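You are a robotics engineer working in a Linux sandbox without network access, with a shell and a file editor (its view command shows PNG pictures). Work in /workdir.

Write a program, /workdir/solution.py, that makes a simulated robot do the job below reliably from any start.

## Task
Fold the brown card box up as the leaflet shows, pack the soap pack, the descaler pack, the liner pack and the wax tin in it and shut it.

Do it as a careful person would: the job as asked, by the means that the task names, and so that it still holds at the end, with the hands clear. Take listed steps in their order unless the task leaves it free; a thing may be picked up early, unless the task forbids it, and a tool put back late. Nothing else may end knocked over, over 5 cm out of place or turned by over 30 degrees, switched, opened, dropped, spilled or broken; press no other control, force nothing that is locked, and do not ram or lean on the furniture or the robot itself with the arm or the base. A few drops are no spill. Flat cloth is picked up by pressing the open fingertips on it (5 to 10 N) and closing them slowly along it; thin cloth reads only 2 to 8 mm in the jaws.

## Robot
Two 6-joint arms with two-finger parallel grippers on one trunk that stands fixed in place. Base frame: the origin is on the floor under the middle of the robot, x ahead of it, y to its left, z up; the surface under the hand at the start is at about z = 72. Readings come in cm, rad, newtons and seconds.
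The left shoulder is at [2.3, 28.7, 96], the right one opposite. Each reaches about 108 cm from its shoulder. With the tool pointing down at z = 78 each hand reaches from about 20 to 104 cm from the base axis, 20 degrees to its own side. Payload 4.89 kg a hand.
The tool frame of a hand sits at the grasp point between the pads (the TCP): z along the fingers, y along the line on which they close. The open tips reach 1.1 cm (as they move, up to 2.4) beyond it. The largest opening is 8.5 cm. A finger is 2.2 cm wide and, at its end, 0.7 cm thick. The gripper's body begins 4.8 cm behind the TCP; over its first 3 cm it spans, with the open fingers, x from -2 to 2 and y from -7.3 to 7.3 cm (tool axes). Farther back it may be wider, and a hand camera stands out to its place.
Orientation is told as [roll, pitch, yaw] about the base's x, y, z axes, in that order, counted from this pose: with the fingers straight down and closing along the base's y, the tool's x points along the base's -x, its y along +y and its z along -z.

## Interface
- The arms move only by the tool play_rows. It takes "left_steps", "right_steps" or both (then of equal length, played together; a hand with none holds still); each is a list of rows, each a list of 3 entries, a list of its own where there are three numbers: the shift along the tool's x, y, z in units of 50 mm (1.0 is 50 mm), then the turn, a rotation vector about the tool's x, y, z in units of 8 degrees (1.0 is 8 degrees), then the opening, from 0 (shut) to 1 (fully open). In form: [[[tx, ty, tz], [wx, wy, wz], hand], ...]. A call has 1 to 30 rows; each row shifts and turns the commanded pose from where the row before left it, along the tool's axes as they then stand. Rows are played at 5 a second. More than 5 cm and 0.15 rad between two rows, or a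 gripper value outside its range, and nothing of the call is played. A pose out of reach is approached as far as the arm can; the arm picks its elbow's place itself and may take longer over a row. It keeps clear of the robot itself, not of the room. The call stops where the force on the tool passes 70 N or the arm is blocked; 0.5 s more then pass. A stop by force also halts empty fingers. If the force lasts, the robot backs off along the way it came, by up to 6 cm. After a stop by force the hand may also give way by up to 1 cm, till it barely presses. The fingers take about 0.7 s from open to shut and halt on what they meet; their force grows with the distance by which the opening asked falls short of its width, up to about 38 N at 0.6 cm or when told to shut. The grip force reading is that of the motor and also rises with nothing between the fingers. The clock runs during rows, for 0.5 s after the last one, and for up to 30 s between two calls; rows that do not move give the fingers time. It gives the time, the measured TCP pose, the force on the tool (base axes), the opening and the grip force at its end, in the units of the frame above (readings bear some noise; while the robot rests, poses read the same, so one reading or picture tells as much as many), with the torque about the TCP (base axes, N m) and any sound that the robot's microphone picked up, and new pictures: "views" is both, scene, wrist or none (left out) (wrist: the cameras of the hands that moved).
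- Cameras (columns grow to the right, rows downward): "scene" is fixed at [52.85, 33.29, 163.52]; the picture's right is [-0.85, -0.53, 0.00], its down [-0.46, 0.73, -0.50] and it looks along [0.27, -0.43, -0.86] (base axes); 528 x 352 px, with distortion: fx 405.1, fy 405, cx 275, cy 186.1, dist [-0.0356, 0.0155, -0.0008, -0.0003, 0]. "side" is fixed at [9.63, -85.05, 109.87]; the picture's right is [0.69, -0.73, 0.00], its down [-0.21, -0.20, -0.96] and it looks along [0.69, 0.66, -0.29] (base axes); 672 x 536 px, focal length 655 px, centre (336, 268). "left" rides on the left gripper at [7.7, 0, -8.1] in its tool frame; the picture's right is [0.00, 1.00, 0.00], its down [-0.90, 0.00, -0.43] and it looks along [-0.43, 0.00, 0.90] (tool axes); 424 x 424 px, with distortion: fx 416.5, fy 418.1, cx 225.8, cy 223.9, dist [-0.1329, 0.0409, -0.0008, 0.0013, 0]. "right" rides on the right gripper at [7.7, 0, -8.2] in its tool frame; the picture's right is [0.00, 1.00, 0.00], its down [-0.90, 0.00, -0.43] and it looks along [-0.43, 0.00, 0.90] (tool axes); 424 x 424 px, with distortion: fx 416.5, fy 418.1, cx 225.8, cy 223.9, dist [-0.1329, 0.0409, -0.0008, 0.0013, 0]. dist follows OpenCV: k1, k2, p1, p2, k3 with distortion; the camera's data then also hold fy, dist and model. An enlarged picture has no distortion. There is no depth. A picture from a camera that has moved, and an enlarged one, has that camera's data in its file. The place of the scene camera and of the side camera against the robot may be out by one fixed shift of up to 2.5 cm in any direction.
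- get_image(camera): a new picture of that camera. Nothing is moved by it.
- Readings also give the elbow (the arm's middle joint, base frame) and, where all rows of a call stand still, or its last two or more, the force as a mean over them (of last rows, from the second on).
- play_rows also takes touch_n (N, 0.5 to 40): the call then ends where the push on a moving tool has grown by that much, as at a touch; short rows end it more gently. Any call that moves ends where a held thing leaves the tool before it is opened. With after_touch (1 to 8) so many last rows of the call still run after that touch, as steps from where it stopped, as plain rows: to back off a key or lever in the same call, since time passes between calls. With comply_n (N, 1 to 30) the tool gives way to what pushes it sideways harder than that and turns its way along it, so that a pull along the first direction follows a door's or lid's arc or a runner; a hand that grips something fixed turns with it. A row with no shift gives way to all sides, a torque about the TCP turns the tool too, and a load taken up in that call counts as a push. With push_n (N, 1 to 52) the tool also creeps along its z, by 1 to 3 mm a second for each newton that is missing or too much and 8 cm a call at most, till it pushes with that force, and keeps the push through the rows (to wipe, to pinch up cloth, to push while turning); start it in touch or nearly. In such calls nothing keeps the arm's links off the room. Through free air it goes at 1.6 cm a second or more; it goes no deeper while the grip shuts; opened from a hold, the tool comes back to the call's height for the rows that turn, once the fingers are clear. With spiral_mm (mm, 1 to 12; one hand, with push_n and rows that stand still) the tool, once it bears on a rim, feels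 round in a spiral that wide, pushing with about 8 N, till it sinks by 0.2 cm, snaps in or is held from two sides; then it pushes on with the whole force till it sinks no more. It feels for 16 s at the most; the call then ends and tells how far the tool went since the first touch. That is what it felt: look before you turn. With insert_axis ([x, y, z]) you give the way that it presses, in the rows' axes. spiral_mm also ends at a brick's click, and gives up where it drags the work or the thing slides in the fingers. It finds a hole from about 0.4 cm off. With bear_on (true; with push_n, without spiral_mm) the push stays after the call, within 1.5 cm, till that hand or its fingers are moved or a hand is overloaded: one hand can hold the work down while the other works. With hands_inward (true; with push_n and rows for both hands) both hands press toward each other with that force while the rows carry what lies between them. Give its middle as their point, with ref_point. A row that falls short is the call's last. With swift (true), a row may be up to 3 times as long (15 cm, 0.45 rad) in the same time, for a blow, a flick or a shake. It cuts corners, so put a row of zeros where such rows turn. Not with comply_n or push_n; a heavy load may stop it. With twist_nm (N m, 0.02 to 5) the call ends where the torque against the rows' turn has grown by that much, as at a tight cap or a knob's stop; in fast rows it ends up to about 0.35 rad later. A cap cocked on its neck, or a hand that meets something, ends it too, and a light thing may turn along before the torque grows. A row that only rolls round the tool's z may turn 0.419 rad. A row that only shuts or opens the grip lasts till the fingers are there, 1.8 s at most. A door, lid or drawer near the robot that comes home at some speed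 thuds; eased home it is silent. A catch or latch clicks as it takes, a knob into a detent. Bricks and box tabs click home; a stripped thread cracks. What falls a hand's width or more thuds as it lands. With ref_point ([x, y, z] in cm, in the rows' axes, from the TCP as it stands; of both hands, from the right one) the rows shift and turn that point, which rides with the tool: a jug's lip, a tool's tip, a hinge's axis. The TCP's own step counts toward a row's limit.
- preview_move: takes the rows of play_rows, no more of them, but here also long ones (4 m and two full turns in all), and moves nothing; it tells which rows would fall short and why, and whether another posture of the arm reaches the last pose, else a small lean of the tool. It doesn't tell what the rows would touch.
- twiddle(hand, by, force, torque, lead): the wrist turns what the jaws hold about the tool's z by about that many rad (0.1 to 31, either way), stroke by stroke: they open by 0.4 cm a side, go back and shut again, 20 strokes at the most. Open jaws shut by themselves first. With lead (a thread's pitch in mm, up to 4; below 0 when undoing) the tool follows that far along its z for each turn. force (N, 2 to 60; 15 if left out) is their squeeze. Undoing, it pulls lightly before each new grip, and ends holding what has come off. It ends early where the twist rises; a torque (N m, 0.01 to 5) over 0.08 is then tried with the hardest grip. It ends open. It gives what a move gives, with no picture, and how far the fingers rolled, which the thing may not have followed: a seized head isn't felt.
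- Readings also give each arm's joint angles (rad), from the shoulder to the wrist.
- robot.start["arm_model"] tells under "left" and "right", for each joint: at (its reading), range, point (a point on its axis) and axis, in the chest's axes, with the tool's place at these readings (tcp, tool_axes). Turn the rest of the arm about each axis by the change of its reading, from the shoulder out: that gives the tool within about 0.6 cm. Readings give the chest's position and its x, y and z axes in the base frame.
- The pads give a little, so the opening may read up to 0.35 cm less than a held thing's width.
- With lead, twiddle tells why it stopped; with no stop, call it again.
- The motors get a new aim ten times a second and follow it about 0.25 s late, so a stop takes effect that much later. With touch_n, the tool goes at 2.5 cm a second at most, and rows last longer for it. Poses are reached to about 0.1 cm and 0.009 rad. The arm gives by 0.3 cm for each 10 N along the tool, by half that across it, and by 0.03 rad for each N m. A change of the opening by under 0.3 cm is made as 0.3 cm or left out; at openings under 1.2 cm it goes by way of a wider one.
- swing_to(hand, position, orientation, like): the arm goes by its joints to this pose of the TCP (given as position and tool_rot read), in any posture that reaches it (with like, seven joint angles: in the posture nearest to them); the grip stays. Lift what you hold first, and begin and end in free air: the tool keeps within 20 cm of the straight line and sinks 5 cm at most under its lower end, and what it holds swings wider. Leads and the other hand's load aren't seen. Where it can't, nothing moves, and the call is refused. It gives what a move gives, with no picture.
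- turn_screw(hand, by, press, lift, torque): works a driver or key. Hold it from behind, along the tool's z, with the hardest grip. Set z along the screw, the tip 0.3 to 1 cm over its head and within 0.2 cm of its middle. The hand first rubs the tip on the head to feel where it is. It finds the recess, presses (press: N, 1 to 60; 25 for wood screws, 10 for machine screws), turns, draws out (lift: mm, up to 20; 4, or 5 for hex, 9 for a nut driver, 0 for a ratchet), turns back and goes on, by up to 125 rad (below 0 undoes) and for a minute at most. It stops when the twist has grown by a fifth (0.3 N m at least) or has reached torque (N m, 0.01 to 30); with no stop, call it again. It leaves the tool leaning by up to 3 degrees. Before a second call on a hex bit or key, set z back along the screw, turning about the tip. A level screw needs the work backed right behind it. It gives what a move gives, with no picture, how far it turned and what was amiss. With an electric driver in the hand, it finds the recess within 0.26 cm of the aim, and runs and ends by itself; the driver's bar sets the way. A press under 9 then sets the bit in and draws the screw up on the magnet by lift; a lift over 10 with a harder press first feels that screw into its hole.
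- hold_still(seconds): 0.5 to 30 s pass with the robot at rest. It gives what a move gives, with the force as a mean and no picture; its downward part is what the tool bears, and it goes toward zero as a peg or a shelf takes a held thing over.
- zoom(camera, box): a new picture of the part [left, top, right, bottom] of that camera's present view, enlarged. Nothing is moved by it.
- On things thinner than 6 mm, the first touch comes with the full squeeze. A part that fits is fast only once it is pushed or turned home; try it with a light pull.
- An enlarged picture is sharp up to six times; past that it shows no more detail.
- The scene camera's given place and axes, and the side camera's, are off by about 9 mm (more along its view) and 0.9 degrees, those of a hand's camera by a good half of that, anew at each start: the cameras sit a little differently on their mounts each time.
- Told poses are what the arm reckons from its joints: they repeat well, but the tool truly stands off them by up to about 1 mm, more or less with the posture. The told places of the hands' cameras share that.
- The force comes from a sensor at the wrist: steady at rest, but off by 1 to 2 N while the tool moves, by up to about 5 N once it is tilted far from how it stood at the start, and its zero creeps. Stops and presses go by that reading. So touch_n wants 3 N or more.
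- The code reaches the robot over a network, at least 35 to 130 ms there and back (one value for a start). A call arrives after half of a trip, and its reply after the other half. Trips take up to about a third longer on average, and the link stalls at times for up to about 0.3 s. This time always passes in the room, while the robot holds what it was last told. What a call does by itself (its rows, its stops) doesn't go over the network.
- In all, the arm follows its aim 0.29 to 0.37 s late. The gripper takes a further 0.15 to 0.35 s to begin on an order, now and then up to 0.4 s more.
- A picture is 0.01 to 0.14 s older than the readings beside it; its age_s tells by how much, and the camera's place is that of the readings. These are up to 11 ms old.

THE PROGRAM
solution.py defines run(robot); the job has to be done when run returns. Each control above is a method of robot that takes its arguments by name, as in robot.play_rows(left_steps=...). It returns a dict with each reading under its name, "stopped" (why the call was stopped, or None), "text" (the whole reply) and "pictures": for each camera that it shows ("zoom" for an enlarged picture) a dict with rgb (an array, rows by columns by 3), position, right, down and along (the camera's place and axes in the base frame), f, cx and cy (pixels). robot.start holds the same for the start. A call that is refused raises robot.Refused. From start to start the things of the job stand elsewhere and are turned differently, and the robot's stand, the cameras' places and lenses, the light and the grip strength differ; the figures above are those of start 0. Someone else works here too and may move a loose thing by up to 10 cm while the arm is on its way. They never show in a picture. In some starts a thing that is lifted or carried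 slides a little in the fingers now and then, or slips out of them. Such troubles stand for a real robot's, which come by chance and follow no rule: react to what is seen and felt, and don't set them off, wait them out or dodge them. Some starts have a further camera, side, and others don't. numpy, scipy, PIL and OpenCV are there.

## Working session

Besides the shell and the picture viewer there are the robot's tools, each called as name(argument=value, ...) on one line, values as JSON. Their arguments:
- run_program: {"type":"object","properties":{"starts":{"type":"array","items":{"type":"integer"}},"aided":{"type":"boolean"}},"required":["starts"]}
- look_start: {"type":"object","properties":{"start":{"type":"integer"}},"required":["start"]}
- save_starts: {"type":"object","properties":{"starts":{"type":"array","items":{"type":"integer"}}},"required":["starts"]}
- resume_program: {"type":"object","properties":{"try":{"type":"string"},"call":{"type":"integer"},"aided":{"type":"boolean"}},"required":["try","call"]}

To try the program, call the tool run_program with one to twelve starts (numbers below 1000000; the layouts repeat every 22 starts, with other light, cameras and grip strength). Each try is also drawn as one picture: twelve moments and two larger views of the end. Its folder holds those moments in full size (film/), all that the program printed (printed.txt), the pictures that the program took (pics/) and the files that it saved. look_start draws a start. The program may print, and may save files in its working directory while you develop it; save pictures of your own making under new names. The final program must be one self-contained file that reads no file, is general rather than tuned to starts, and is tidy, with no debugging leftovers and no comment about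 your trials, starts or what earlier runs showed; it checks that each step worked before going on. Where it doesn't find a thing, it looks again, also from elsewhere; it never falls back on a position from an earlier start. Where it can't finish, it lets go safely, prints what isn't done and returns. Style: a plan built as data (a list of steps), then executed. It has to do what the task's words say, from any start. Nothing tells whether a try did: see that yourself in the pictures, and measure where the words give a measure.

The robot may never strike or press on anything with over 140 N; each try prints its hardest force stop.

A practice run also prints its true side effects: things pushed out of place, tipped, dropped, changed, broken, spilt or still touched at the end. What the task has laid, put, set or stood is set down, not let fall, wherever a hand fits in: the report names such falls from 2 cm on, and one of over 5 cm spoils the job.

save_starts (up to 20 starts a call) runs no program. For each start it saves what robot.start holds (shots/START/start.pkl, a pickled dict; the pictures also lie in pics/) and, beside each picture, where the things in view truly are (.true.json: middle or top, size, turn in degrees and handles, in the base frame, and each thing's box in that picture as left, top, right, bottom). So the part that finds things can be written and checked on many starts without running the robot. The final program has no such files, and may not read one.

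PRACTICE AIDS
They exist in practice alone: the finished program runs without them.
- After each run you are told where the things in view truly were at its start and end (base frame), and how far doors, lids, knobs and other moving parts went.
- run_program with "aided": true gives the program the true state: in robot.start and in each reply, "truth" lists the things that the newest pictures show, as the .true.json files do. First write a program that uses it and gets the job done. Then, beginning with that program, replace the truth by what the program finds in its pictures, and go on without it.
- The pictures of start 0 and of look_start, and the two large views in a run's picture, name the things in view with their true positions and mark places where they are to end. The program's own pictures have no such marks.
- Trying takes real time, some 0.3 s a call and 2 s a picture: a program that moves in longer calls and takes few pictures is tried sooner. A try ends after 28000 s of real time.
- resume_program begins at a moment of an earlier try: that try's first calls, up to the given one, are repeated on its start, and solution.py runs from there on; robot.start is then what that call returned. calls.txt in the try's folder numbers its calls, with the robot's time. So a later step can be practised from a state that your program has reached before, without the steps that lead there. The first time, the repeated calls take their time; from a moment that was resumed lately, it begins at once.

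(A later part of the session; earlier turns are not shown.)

```bash
cd /workdir; ls; wc -l src/*.py; cat src/a_head.py src/b_arms.py
```

```text
b.py
dev.py
devlib.py
dry.py
e1.py
e2.py
lay.py
lib.py
montage.py
offline.py
ops.py
pics
rect.py
runs
shots
solution.py
src
src_045
start0
t_col.py
t_dims.py
t_fit.py
t_item.py
t_lay.py
t_lev.py
t_map.py
t_reach.py
v
  103 src/a_head.py
  197 src/b_arms.py
   94 src/c_model.py
  256 src/d_eyes.py
  228 src/e_layout.py
  220 src/f_work.py
  412 src/g_steps.py
 1510 total
"""Fold the brown card box, pack the four things in it and shut it.

Lengths are in cm, angles in degrees and forces in N. Places on the box are (u, v, z) from the
middle of its base: u toward its right side, v toward the lid and z up from the table.
"""
import itertools
import re
from collections import namedtuple

import cv2
import numpy as np
from scipy import ndimage
from scipy.optimize import least_squares
from scipy.spatial.distance import cdist
from scipy.spatial.transform import Rotation

HANDS = ("left", "right")
TABLE = 72.0
OPEN = 8.5
UP = np.array([0.0, 0.0, 1.0])
DOWN = np.diag([-1.0, 1.0, -1.0])


class Trouble(Exception):
    """A step did not go as it should."""


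def require(condition, trouble):
    if not condition:
        raise Trouble(trouble)


# ---------------------------------------------------------------- geometry

def vec(*values):
    return np.array(values, float)


def unit(v):
    return np.asarray(v, float) / np.linalg.norm(v)


def sin(angle):
    return np.sin(np.radians(angle))


def cos(angle):
    return np.cos(np.radians(angle))


def heading(v):
    return np.degrees(np.arctan2(v[1], v[0]))


def wrap(angle, middle=0.0, period=360.0):
    return (angle - middle + period / 2) % period - period / 2 + middle


def turn(axis, angle):
    return Rotation.from_rotvec(unit(axis) * np.radians(angle)).as_matrix()


def yawed(angle):
    return np.array([[cos(angle), -sin(angle), 0], [sin(angle), cos(angle), 0], [0, 0, 1]])


def tool_axes(camera, lean=(1, 0), tilt=0.0):
    """Fingers down with the camera toward `camera`, then the wrist leant by `tilt` toward `lean`."""
    return turn((-lean[1], lean[0], 0), tilt) @ yawed(heading(camera) + 180) @ DOWN


def tip_reach(gap):
    """How far the fingertips reach beyond the TCP at this opening."""
    return float(np.interp(gap / OPEN, [0, 0.25, 0.5, 0.75, 1], [2.4, 2.35, 2.15, 1.75, 1.1]))


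# A place of the TCP, the tool's axes, the opening, and the least number of rows to get there.
Pose = namedtuple("Pose", "p R gap rows", defaults=(None, None, None, 1))
STILL = Pose(rows=3)


def raised(pose, height):
    return pose._replace(p=pose.p + UP * height)


class Frame:
    """A place and a turn on the table, or at a height above it."""

    def __init__(self, x, y, yaw, z=0.0):
        self.origin, self.yaw, self.axes = vec(x, y, TABLE + z), float(yaw), yawed(yaw)

    def to_world(self, points):
        return np.asarray(points, float) @ self.axes.T + self.origin

    def to_local(self, points):
        return (np.asarray(points, float) - self.origin) @ self.axes

    def tip(self, point, axes, gap=0.0, offset=(0, 0, 0), rows=1):
        """The pose that puts the fingertips' middle (plus `offset`, in tool axes) on `point`."""
        R = self.axes @ axes
        return Pose(self.to_world(point) - R @ (vec(0, 0, tip_reach(gap)) + offset), R, gap, rows)


# ---------------------------------------------------------------- arms

CROSSING = 27.0


class Reach:
    """What one arm reaches with its elbow up and its wrist pointing outward."""

    def __init__(self, model, chest):
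        point, axis = np.array(model["point"]), np.array(model["axis"])
        self.shoulder = point[0] + chest
        normal = axis[1]
        self.upper, self.fore = (np.linalg.norm(np.cross(point[b] - point[a], normal)) for a, b in ((1, 3), (3, 4)))
        self.offset = (point[5] - point[0]) @ normal
        self.wrist = abs((point[6] - point[5]) @ axis[5])
        self.tool = abs((model["tcp"] - point[5]) @ axis[6])
        self.roll_limit = np.degrees(model["range"][6][1])

    def wrist_joints(self, p, R):
        """The arm's bearing, and its three wrist joints from the shoulder, the forearm's end first."""
        last = p - self.tool * R[:, 2] - self.shoulder
        bearing = heading(last) - np.degrees(np.arcsin(self.offset / max(np.hypot(*last[:2]), 15.0)))
        normal = vec(-sin(bearing), cos(bearing), 0)
        middle = last - self.wrist * unit(np.cross(R[:, 2], normal))
        return bearing, middle - self.offset * normal, middle, last

    def posture(self, p, R):
        """The arm's bearing, its span from shoulder to wrist and the roll of its last joint."""
        bearing, first, middle, last = self.wrist_joints(p, R)
        return bearing, np.linalg.norm(first), heading((middle - last) @ R)

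    def balls(self, pose):
        """The middles and radii of balls that cover the hand, the wrist and the forearm."""
        hand = [(0, 0, -7, 3.5), (0, 0, -13, 4.2), (0, 0, -19, 4.2), (7.7, 0, -9.7, 2.6), (-4, 0, -10, 2.4)]
        for s in (1, -1):
            hand += [(x, s * (pose.gap / 2 + 0.6), tip_reach(pose.gap) - 0.7, 0.7) for x in (-0.5, 0.5)]
            hand += [(0, s * (pose.gap / 2 + 1.2), -2, 1.5), (0, s * (3.9 + pose.gap / 9), -6.5, 2.4)]
        hand = np.array(hand)
        _, first, middle, last = self.wrist_joints(pose.p, pose.R)
        span = np.linalg.norm(first)
        along = (span ** 2 + self.upper ** 2 - self.fore ** 2) / (2 * span)
        rise = np.sqrt(max(self.upper ** 2 - along ** 2, 0))
        elbow = first / span * along + unit(np.cross(first, np.cross(UP, first))) * rise
        arm = self.shoulder + np.array([last, middle, (first + middle) / 2, *np.linspace(first, elbow, 7)])
        return np.concatenate([hand[:, :3] @ pose.R.T + pose.p, arm]), np.append(hand[:, 3], [5.5] * len(arm))

    def margin(self, poses):
        """The least reach to spare over these poses; four degrees of roll count as a centimetre."""
        spare = []
        for pose in poses:
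            _, span, roll = self.posture(pose.p, pose.R)
            spare.append(min(self.upper + self.fore - span, span - 22, (self.roll_limit - abs(roll)) / 4))
        return min(spare)

    def split(self, p, R):
        """The tool's axes as a lean and a yaw, so that blending them never passes the roll limit."""
        axis = np.cross(-UP, R[:, 2])
        size = np.linalg.norm(axis)
        lean = axis / size * np.arctan2(size, -R[2, 2]) if size > 1e-9 else np.zeros(3)
        upright = Rotation.from_rotvec(lean).as_matrix().T @ R @ DOWN
        bearing, _, roll = self.posture(p, R)
        return np.append(lean, np.radians(wrap(heading(upright[:, 0]), bearing + roll)))

    @staticmethod
    def join(parts):
        return Rotation.from_rotvec(parts[:3]).as_matrix() @ yawed(np.degrees(parts[3])) @ DOWN


def room_between(a, b):
    """The least distance between two sets of balls."""
    return np.min(cdist(a[0], b[0]) - a[1][:, None] - b[1])


class Arms:
    """Both arms, moved by absolute poses. `aim` is what each was last told."""

    def __init__(self, robot):
        self.robot, self.reading, self.clicks = robot, robot.start, 0
        chest = np.array(robot.start["chest position"])
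        self.reach = {h: Reach(robot.start["arm_model"][h], chest) for h in HANDS}
        self.aim = {h: self.pose(h) for h in HANDS}
        self.zero = {h: np.zeros(3) for h in HANDS}

    def call(self, name, **arguments):
        try:
            reply = getattr(self.robot, name)(**arguments)
        except self.robot.Refused as refusal:
            raise Trouble(f"{name} was refused: {refusal}")
        if "left_position" in reply:
            self.reading = reply
        self.clicks += sum(line.count("click") for line in reply["text"].split("\n") if line.startswith("heard"))
        return reply

    def pose(self, hand):
        R = Rotation.from_euler("xyz", self.reading[hand + "_tool_rot"]).as_matrix() @ DOWN
        return Pose(vec(*self.reading[hand + "_position"]), R, float(np.clip(self.gap(hand), 0, OPEN)))

    def gap(self, hand):
        return self.reading[hand + "_finger_gap"]

    def force(self, hand):
        return self.reading.get(hand + "_mean force", self.reading[hand + "_force"]) - self.zero[hand]

    def rows(self, ways, step):
        """Each hand's way cut into equally many short rows, starting at its aim."""
        rows = {hand: [self.aim[hand]] for hand in ways}
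        for targets in itertools.zip_longest(*ways.values(), fillvalue=Pose()):
            legs, count = {}, 1
            for hand, target in zip(ways, targets):
                a = rows[hand][-1]
                b = Pose(*(old if new is None else new for old, new in zip(a, target)))
                qa, qb = (self.reach[hand].split(q.p, q.R) for q in (a, b))
                swing = np.linalg.norm((qb - qa)[:3]) + abs(qb[3] - qa[3])
                count = max(count, b.rows, np.linalg.norm(b.p - a.p) / step, swing / 0.14)
                legs[hand] = a, b, qa, qb
            count = int(np.ceil(count - 1e-6))
            for hand, (a, b, qa, qb) in legs.items():
                rows[hand] += [Pose(a.p + (b.p - a.p) * k, Reach.join(qa + (qb - qa) * k), b.gap)
                               for k in np.arange(1, count + 1) / count]
        return rows

    def move(self, ways, step=3.0, carrying=False, **options):
        """Play each hand's list of poses. Tells whether the move was ended by the touch asked for."""
        rows = self.rows(ways, step)
        total = len(next(iter(rows.values()))) - 1
        for first in range(0, total, 30):
            last = min(total, first + 30)
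            steps = {hand + "_steps": [[(a.R.T @ (b.p - a.p) / 5).tolist(),
                                        (Rotation.from_matrix(a.R.T @ b.R).as_rotvec(degrees=True) / 8).tolist(),
                                        float(b.gap / OPEN)]
                                       for a, b in zip(way[first:last], way[first + 1:last + 1])]
                     for hand, way in rows.items()}
            reply = self.call("play_rows", views="none", **steps, **options)
            stop = reply["stopped"] or next((key for key in reply if "out of reach" in key), None)
            if not stop:
                self.aim.update({hand: way[last] for hand, way in rows.items()})
                continue
            row = re.search(r"row (\d+)", stop)
            done = min(first + int(row.group(1)), last) if row else last
            if reply["stopped"]:   # a stop slackens the hand at rest, too
                rows = {hand: rows.get(hand, [self.aim[hand]] * (total + 1)) for hand in HANDS}
            self.aim.update({hand: self.pose(hand)._replace(gap=way[done].gap) for hand, way in rows.items()})
            if "held thing left" in stop and not carrying:
                return self.move({h: way[min(done + 1, total):] for h, way in rows.items()}, step, **options)
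            if "as much as was asked" in stop:
                return True
            raise Trouble(stop)
        return False

    def go(self, hand, *poses, **options):
        return self.move({hand: poses}, **options)

    def settle(self, *hands):
        """In free air: zero the force, and take the aim from where the hand has come to rest."""
        for hand in hands:
            aim, actual = self.aim[hand], self.pose(hand)
            if np.linalg.norm(self.force(hand) + self.zero[hand]) < 7:
                self.zero[hand] = self.zero[hand] + self.force(hand)
                if np.linalg.norm(actual.p - aim.p) > 0.13:
                    aim = aim._replace(p=actual.p)
                if Rotation.from_matrix(actual.R.T @ aim.R).magnitude() > 0.015:
                    aim = aim._replace(R=actual.R)
                self.aim[hand] = aim

    def above(self, hand, pose):
        """The pose lifted to the crossing height, or as far as the arm reaches."""
        lifted = [Pose(vec(*pose.p[:2], max(pose.p[2], TABLE + z)), pose.R, pose.gap) for z in (CROSSING, 21, 15, 12)]
        return next((q for q in lifted if self.reach[hand].margin([q]) > 0.7), lifted[-1])

    def nearest(self, hand, pose):
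        """The pose, drawn toward the shoulder till the arm reaches it."""
        inward = unit((self.reach[hand].shoulder - pose.p) * (1, 1, 0))
        drawn = [pose._replace(p=pose.p + inward * length) for length in range(0, 40, 2)]
        return next((q for q in drawn if self.reach[hand].margin([q]) > 1), pose)

    def apart(self, ways):
        """The least room between the two arms while they play these poses."""
        rows = self.rows({hand: ways.get(hand, []) for hand in HANDS}, 4.8)
        return min(room_between(*(self.reach[hand].balls(pose) for hand, pose in zip(HANDS, pair)))
                   for pair in zip(*rows.values()))

    def ascent(self, hand, pose):
        """The way up from a pose to the height at which the hand crosses over things."""
        above = self.above(hand, pose)
        if above.p[2] >= TABLE + CROSSING:
            return [above]
        return [above, self.nearest(hand, raised(above, TABLE + CROSSING - above.p[2]))]

    def travel(self, targets):
        """Up, across and down to each hand's target: together, or one after the other where that is roomier."""
        ways = {hand: self.ascent(hand, self.aim[hand]) + self.ascent(hand, target)[::-1] + [target, STILL]
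                for hand, target in targets.items()}
        orders = [ways] + [{**ways, late: [Pose()] * 2 + ways[late]} for late in ways if len(ways) > 1]
        self.move(max(orders, key=lambda order: min(self.apart(order), 3)), step=4.8)
        self.settle(*targets)
```

```bash
cd /workdir; cat src/c_model.py src/e_layout.py
```

```text
# ---------------------------------------------------------------- the things

CARD = 0.3
SIDE, WALL, LID = 8.4, 4.9, 15.8   # the base's half size, a wall's height and the lid's length, crease to crease
FRONT, BACK, RIGHT, LEFT = (0, -1), (0, 1), (1, 0), (-1, 0)
TABS = 2
NAMED = {1: "right", -1: "left"}


def mirrored(half):
    return half + [(-u, v) for u, v in half]


def panel_table():
    """Per panel of the flat blank: its parent, the way it points, its crease's distance and its outline."""
    panels = {
        "base": (None, None, None, mirrored([(8.5, -8.4), (8.5, 8.4)])),
        "front wall": ("base", (0, -1), 8.4, mirrored([(8.6, -8.4), (8.6, -13.3)])),
        "wall top": ("front wall", (0, -1), 13.3, mirrored([(8.2, -13.3), (8.2, -13.95)])),
        "inner wall": ("wall top", (0, -1), 13.95, mirrored([(8.3, -13.95), (8.05, -18.7)])),
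        "back wall": ("base", (0, 1), 8.4, mirrored([(8.6, 8.4), (8.6, 13.3)])),
        "lid": ("back wall", (0, 1), 13.3, mirrored([(8.2, 13.3), (8.2, 29.1)])),
        "flap": ("lid", (0, 1), 29.1, mirrored([(7.8, 29.1), (6.5, 33.1)])),
    }
    wing = [(8.05, 13.7), (9.9, 14.7), (11.3, 16.5), (12.25, 18.5), (12.25, 26.8), (8.05, 28.5)]
    for s, name in NAMED.items():
        panels[name + " side"] = ("base", (s, 0), 8.4, [(s * u, v) for u in (8.4, 13.5) for v in (-8.02, 8.02)])
        panels[name + " wing"] = ("lid", (s, 0), 8.05, [(s * u, v) for u, v in wing])
        panels[name + " tab"] = ("inner wall", (0, -1), 18.7, [(s * u, v) for u in (2.95, 6.45) for v in (-18.7, -19)])
        for end, e, far in (("back", 1, 13.67), ("front", -1, 14.04)):
            ear = [(8.8, 8.02), (13.32, 8.02), (13.32, far - 2), (12.3, far), (8.8, far)]
            panels[f"{name} {end} ear"] = (name + " side", (0, e), 8.02, [(s * u, e * v) for u, v in ear])
    return panels


def prism(outline, height):
    return np.array([(u, v, z) for u, v in outline for z in (0.0, height)])


PANELS = panel_table()
SLABS = {name: prism(panel[3], CARD) for name, panel in PANELS.items()}


def frame_of(state):
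    return Frame(state["x"], state["y"], state["yaw"], state.get("z", 0))


def place_at(point, yaw, z=0.0):
    return dict(x=point[0], y=point[1], yaw=yaw, z=z)


def box_parts(state):
    """The corners of every panel, for the box's place (x, y, yaw) and its creases' angles."""
    frame = frame_of(state)
    placed = {"base": (frame.axes, frame.origin)}
    for name, (parent, way, distance, _) in PANELS.items():
        if parent:
            R, t = placed[parent]
            crease = vec(way[0] * distance, way[1] * distance, CARD / 2)
            bend = turn((way[1], -way[0], 0), state[name])
            placed[name] = R @ bend, t + R @ (crease - bend @ crease)
    return [SLABS[name] @ R.T + t for name, (R, t) in placed.items()]


class Item(namedtuple("Item", "name size tint spot grip_yaw")):
    """A thing to pack: its size, its colour against the table, its place in the box and the
    direction there, from u, in which the fingers close on it. A round thing is as long as wide."""

    @property
    def round(self):
        return self.size[0] == self.size[1]

    def parts(self, state):
        length, width, height = self.size
        if self.round:
            outline = [(width / 2 * cos(a), width / 2 * sin(a)) for a in range(0, 360, 20)]
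        else:
            outline = mirrored([(length / 2, -width / 2), (length / 2, width / 2)])
        return [frame_of(state).to_world(prism(outline, height))]

    def distance(self, state, points):
        """How far these points lie outside it, seen from above."""
        beyond = abs(frame_of(state).to_local(points)[..., :2]) - np.divide(self.size[:2], 2)
        return np.linalg.norm(np.maximum(beyond, 0), axis=-1)


ITEMS = (
    Item("wax tin", (5.4, 5.4, 1.9), (0.9, 0.0), (3.1, 4.0), 0),
    Item("descaler pack", (6.6, 4.2, 1.9), (0.42, -1.1), (-3.4, 3.4), 90),
    Item("soap pack", (6.8, 4.5, 2.0), (-1.1, 0.55), (3.2, -2.9), 0),
    Item("liner pack", (7.0, 4.4, 2.0), (0.12, 1.4), (-3.2, -2.8), 0),
)


# ---------------------------------------------------------------- where to work

WORK_YAW = 180.0   # the front wall toward the left hand and the lid toward the right one
MIDDLE = (0, 7, 0)
WING = 20.2        # where along the lid its wings are folded
WIDE = 2.2         # how much wider than a thing the fingers come down round it
LOW = 1.2          # the height at which things are carried over bare table
BLANK = np.array([(u, v, 0) for u in np.linspace(-13.5, 13.5, 10) for v in np.linspace(-19, 33, 18)
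                  if abs(u) < 8.5 or -14.5 < v < 29])
FINGER_ROOM = np.concatenate([BLANK * (1.06, 1.02, 1), [(u, v, 0) for u in (-16.5, 16.5) for v in (-5, -2, 1, 19, 22)],
                              [(u, v, 0) for u in (-3, 0, 3) for v in (-24, -21.5, 36, 39)]])
WATCH = {"left": ((0, -12, 37), tool_axes(FRONT)), "right": ((0, 27, 37), tool_axes(BACK))}
EXTREMES = {   # the fingertips' places and the axes that ask the most of each arm's reach, or of room for its wrist
    "left": [((-12.6, -8, 2), tool_axes(FRONT)), ((-4, WING, 6), tool_axes(LEFT, FRONT, 34)), WATCH["left"],
             ((8.2, -7.6, 5), tool_axes(FRONT, (1, -0.6), 30)), ((0, -13, 3), tool_axes(RIGHT, FRONT, 35)),
             ((0, -6, 6), tool_axes(RIGHT, FRONT, 54))],
    "right": [((-14.5, -3, 6), tool_axes(BACK)), ((-4, -7.3, 6), tool_axes(BACK, LEFT, 20)),
              ((14.5, WING, 0), tool_axes(BACK)), ((0, 35, 1.4), tool_axes(FRONT, BACK, 48))]}

Lift = namedtuple("Lift", "side pusher camera holder axes")
Slide = namedtuple("Slide", "hand camera path")
Grip = namedtuple("Grip", "hand axes width offset", defaults=((0, 0, 0),))


def other(hand):
    return HANDS[1 - HANDS.index(hand)]


def cloud(parts):
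    """Points all over those parts that stand up from the table."""
    points = [part[0] - UP * 100 for part in parts[:1]]
    for part in parts:
        if part[:, 2].max() > TABLE + 1:
            for a, b in itertools.combinations(part[1::2], 2):
                points += list(np.linspace(a, b, 2 + int(np.linalg.norm(b - a) / 0.8)))
    return np.array(points)


def in_the_way(places, points, room=2.0):
    return [item for item, place in places.items() if item.distance(place, points).min() < room]


def handle_pose(frame, side, camera, gap=0.0, height=1.5):
    return frame.tip((side * SIDE, 0, height), tool_axes(camera))._replace(gap=gap)


def grip_pose(place, grip, slack, lift=0.0):
    """The pose that holds an item at this place, with the fingers `slack` wider than the item."""
    point = grip.offset + UP * (lift + 0.7 + 0.8 * abs(grip.axes[2, 0]))
    return frame_of(place).tip(point, grip.axes, grip.width)._replace(gap=min(grip.width + slack, OPEN))


class Layout:
    """Chooses places, ways and holds that the arms reach and that keep clear of the room's things."""

    def __init__(self, reach, room):
        self.reach, self.room = reach, room

    def intrusion(self, hand, pose, wanted):
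        """How far the arm comes nearer than `wanted` to the room's things; infinite if it does low down."""
        middles, radii = self.reach[hand].balls(pose)
        into = np.maximum(radii + wanted - self.room.clearance(middles - UP * radii[:, None]), 0)
        return np.inf if (into[middles[:, 2] - radii < TABLE + 3] > wanted / 2).any() else into.sum()

    def spare_reach(self, frame):
        """The least reach to spare in all the work on a box that lies here."""
        return min(self.reach[hand].margin(frame.tip(*extreme) for extreme in EXTREMES[hand]) for hand in HANDS)

    def work_place(self, now, places):
        """A clear place near the robot where both hands reach all of the box."""
        options = []
        for x, y in itertools.product(self.room.edge + np.arange(15.7, 46, 1.5), range(-40, 10, 2)):
            frame = Frame(x, y, WORK_YAW)
            free = self.room.clearance(frame.to_world(BLANK))
            if free.min() > 1.5 and (spare := self.spare_reach(frame)) > 2:
                cost = 3 * np.sum(np.maximum(5 - free, 0) ** 2) + 30 * max(4.5 - spare, 0) + 10 * x
                cost += 10 * sum(self.intrusion(hand, frame.tip(*pose), 3) for hand in HANDS for pose in EXTREMES[hand])
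                cost += 12 * len(in_the_way(places, frame.to_world(FINGER_ROOM)))
                options.append((cost + np.linalg.norm(frame.origin - now.origin), frame))
        require(options, "there is no free place where both hands reach the box")
        return min(options, key=lambda option: option[0])[1]

    def lift(self, frame, side):
        """How both hands can raise this side where the box lies, or None."""
        spot, options = frame.to_world((side * 15, 0, 0)), []
        if spot[0] < self.room.edge + 0.5 or self.room.clearance([spot])[0] < 2:
            return None
        for pusher, camera in itertools.product(HANDS, (FRONT, BACK)):
            holder = other(pusher)
            pushes = [frame.tip((side * u, 0, z), tool_axes(camera)) for u, z in ((15, 0), (15, 10), (7.5, 4))]
            spare = self.reach[pusher].margin(pushes)
            if spare < 1:
                continue
            pushing = [self.reach[pusher].balls(pose) for pose in pushes]
            for bearing, tilt, roll in itertools.product(range(-90, 91, 30), (22, 30, 38), (-90, 90)):
                lean = yawed(bearing) @ (-side, 0, 0)
                axes = tool_axes(yawed(roll) @ lean, lean, tilt)
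                holds = [frame.tip((-side * 4, 0, z), axes) for z in (0, 10)]
                apart = min(room_between(self.reach[holder].balls(holds[0]), balls) for balls in pushing)
                least = min(spare, self.reach[holder].margin(holds), 1 + apart)
                leftward = (holds[0].p - 24 * holds[0].R[:, 2] - pushes[2].p)[1] * (1 if holder == "left" else -1)
                if least > 1.5 and leftward > -3:
                    merit = min(least, 4) + min(leftward, 15) / 5 - tilt / 20 + (pusher == "right")
                    options.append((merit, Lift(side, pusher, camera, holder, axes)))
        return max(options, key=lambda option: option[0], default=(0, None))[1]

    def paths(self, start, goal, places):
        """Ways that shift the box, turn it about its middle and shift it on; the best first."""
        a, b = (frame.to_world(MIDDLE)[:2] for frame in (start, goal))
        change, options = wrap(goal.yaw - start.yaw), []
        turns = [change, change - 360 * np.sign(change)] if abs(change) > 150 else [change]
        around = [(a + b) / 2 + offset for offset in itertools.product(range(-12, 13, 4), repeat=2)]
        for pivot, angle in itertools.product([a, b] + around, turns):
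            knots, path = np.array([(*a, 0), (*pivot, 0), (*pivot, angle), (*b, angle)]), []
            for p, q in zip(knots, knots[1:]):
                count = 1 + int(max(np.linalg.norm((q - p)[:2]) / 2, abs(q - p)[2] / 4))
                for x, y, turned in np.linspace(p, q, count + 1)[1:]:
                    path.append(Frame(*(vec(x, y, 0) - yawed(start.yaw + turned) @ MIDDLE)[:2], start.yaw + turned))
            swept = np.concatenate([frame.to_world(BLANK) for frame in path])
            lying = self.room.clearance(start.to_world(BLANK)).min()
            if pivot[0] > self.room.edge + 10 and self.room.clearance(swept).min() > min(2.0, lying - 0.5):
                length = np.linalg.norm(pivot - a) + np.linalg.norm(pivot - b)
                options.append((25 * len(in_the_way(places, swept)) + length, path))
        return [path for _, path in sorted(options, key=lambda option: option[0])]

    def slide(self, start, goal, places, sides):
        """A side out of `sides`, and how a hand can slide the box by it to the goal; or None."""
        for path in self.paths(start, goal, places):
            for side, hand, camera in itertools.product(sides, HANDS[::-1], (FRONT, BACK)):
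                ends = [handle_pose(frame, side, camera, height=10) for frame in (start, goal)]
                if self.reach[hand].margin(ends + [handle_pose(frame, side, camera) for frame in path]) > 1.5:
                    return side, Slide(hand, camera, path)
        return None

    def drag(self, start, places):
        """A nearby place with a free way to it, where a side can be raised."""
        options = []
        for length, bearing in itertools.product((6, 10, 14, 18), range(90, 271, 15)):
            path = [Frame(*start.origin[:2] + k * vec(cos(bearing), sin(bearing)), start.yaw)
                    for k in range(2, length + 1, 2)]
            swept = np.concatenate([frame.to_world(BLANK) for frame in path])
            if self.room.clearance(swept).min() > 1 and path[-1].to_world(MIDDLE)[0] > self.room.edge + 10:
                cost = 20 * len(in_the_way(places, swept)) + length + abs(bearing - 180) / 30
                options.append((cost, path[-2], path[-1]))
        for _, almost, goal in sorted(options, key=lambda option: option[0]):
            if any(self.lift(almost, side) and self.lift(goal, side) for side in NAMED):
                return goal
        raise Trouble("the box cannot be brought within reach of both hands")

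    def awkwardness(self, hand, pose, obstacles):
        """What speaks against this pose of a hand: infinite if it is out of reach or hits something."""
        spare = self.reach[hand].margin([pose, raised(pose, 9)])
        if spare < 1:
            return np.inf
        middles, radii = self.reach[hand].balls(pose)
        free = np.min(cdist(middles, obstacles).min(axis=1) - radii)
        if free < 0 or (middles[:, 2] - radii)[radii > 2].min() < TABLE + 0.8:
            return np.inf
        return max(4 - spare, 0) + 4 * max(1 - free, 0) + 3 * self.intrusion(hand, pose, 1)

    def grips(self, item, place, obstacles):
        """The ways to take an item, each with its cost; the best first."""
        options = []
        for hand, bearing, tilt in itertools.product(HANDS, range(0, 360, 30 if item.round else 90), (0, 20, 32, 42)):
            way, lengthwise = (cos(bearing), sin(bearing)), not item.round and bearing % 180 == 90
            grip = Grip(hand, tool_axes(way, way, tilt), item.size[0 if lengthwise else 1])
            pose = grip_pose(place, grip, WIDE)
            roll = abs(self.reach[hand].posture(pose.p, pose.R)[2])
            cost = self.awkwardness(hand, pose, obstacles) + tilt / 6 + 4 * lengthwise + roll / 90 + (hand == "right")
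            if cost < np.inf:
                options.append((cost, grip))
        return sorted(options, key=lambda option: option[0])

    def spare_spot(self, place, grip, keep_off, obstacles):
        """A free place to set an item down with this grip, best where an upright hand can take it again."""
        spots, origin = table_grid(2.0).reshape(-1, 3), frame_of(place).origin
        spots = spots[(spots[:, 0] > self.room.edge + 6) & (self.room.clearance(spots) > 6)]
        spots = spots[cdist(spots[:, :2], keep_off[:, :2]).min(axis=1) > 6.2]
        options = []
        for spot in spots:
            upright = max(reach.margin([Pose(spot + UP * 12, DOWN)]) for reach in self.reach.values())
            crowded = max(12 - self.room.clearance(np.linspace(origin, spot, 8)[2:]).min(), 0)
            options.append((min(max(4 - upright, 0) * 4, 25) + np.linalg.norm(spot - origin) / 6 + 2 * crowded, spot))
        for _, spot in sorted(options, key=lambda option: option[0]):
            for offset in (0, 45, -45):
                bearing = heading(self.reach[grip.hand].shoulder - spot) + offset
                goal = place_at(spot, bearing - heading(grip.axes[:, 0]))
                if self.awkwardness(grip.hand, grip_pose(goal, grip, WIDE), obstacles) < 4:
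                    return goal
        return None

    def headroom(self, item, place, grip, obstacles, wanted):
        """How high an item has to be carried at this place, for it and the hand to clear everything."""
        pose = grip_pose(place, grip, 0)
        middles, radii = self.reach[grip.hand].balls(pose)
        over = cdist(middles[:, :2], obstacles[:, :2]) < radii[:, None] + 0.6
        lifts = (obstacles[:, 2] - (middles[:, 2] - radii)[:, None])[over]
        tops = obstacles[item.distance(place, obstacles) < 1.0, 2] - TABLE
        height = np.max(np.concatenate([lifts, tops]) + 0.7, initial=LOW)
        if self.room.clearance([frame_of(place).origin])[0] < wanted or self.intrusion(grip.hand, raised(pose, height), 0) > 0:
            return 12.0
        return height

    def route(self, item, grip, start, goal, obstacles):
        """The places through which to carry an item: as low as what lies between allows, and but briefly high."""
        reach, (a, b) = self.reach[grip.hand], (frame_of(place).origin[:2] for place in (start, goal))
        first, last = (np.degrees(reach.split(*grip_pose(place, grip, 0)[:2])[3]) for place in (start, goal))
        wanted = min(5.5, *self.room.clearance([frame_of(place).origin for place in (start, goal)])) - 0.5
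        best, least = None, np.inf
        for offset in sorted(itertools.product(range(-18, 19, 6), repeat=2), key=np.linalg.norm):
            via = (a + b) / 2 + offset
            legs = [np.linspace(p, q, 2 + int(np.linalg.norm(q - p) / 1.5)) for p, q in ((a, via), (via, b))]
            spots = np.concatenate([legs[0], legs[1][1:]])
            yaws = start["yaw"] + np.linspace(0, last - first, len(spots))
            places = [place_at(spot, yaw) for spot, yaw in zip(spots, yaws)]
            if len(spots) > least or via[0] < min(self.room.edge + 6, a[0], b[0]):
                continue
            if best and reach.margin(grip_pose(place, grip, 0) for place in places) < 1:
                continue
            heights = ndimage.maximum_filter1d([self.headroom(item, p, grip, obstacles, wanted) for p in places], 3)
            cost = np.sum(1 + 1.5 * (heights > LOW + 0.5) + 6 * (heights > 4.5) + 6 * (heights > 7))
            if cost < least:
                knots = {0, len(legs[0]) - 1, len(spots) - 1}
                knots |= {k + side for k in np.flatnonzero(abs(np.diff(heights)) > 0.05) for side in (0, 1)}
                best, least = [{**places[k], "z": heights[k]} for k in sorted(knots)], cost
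        return best
```

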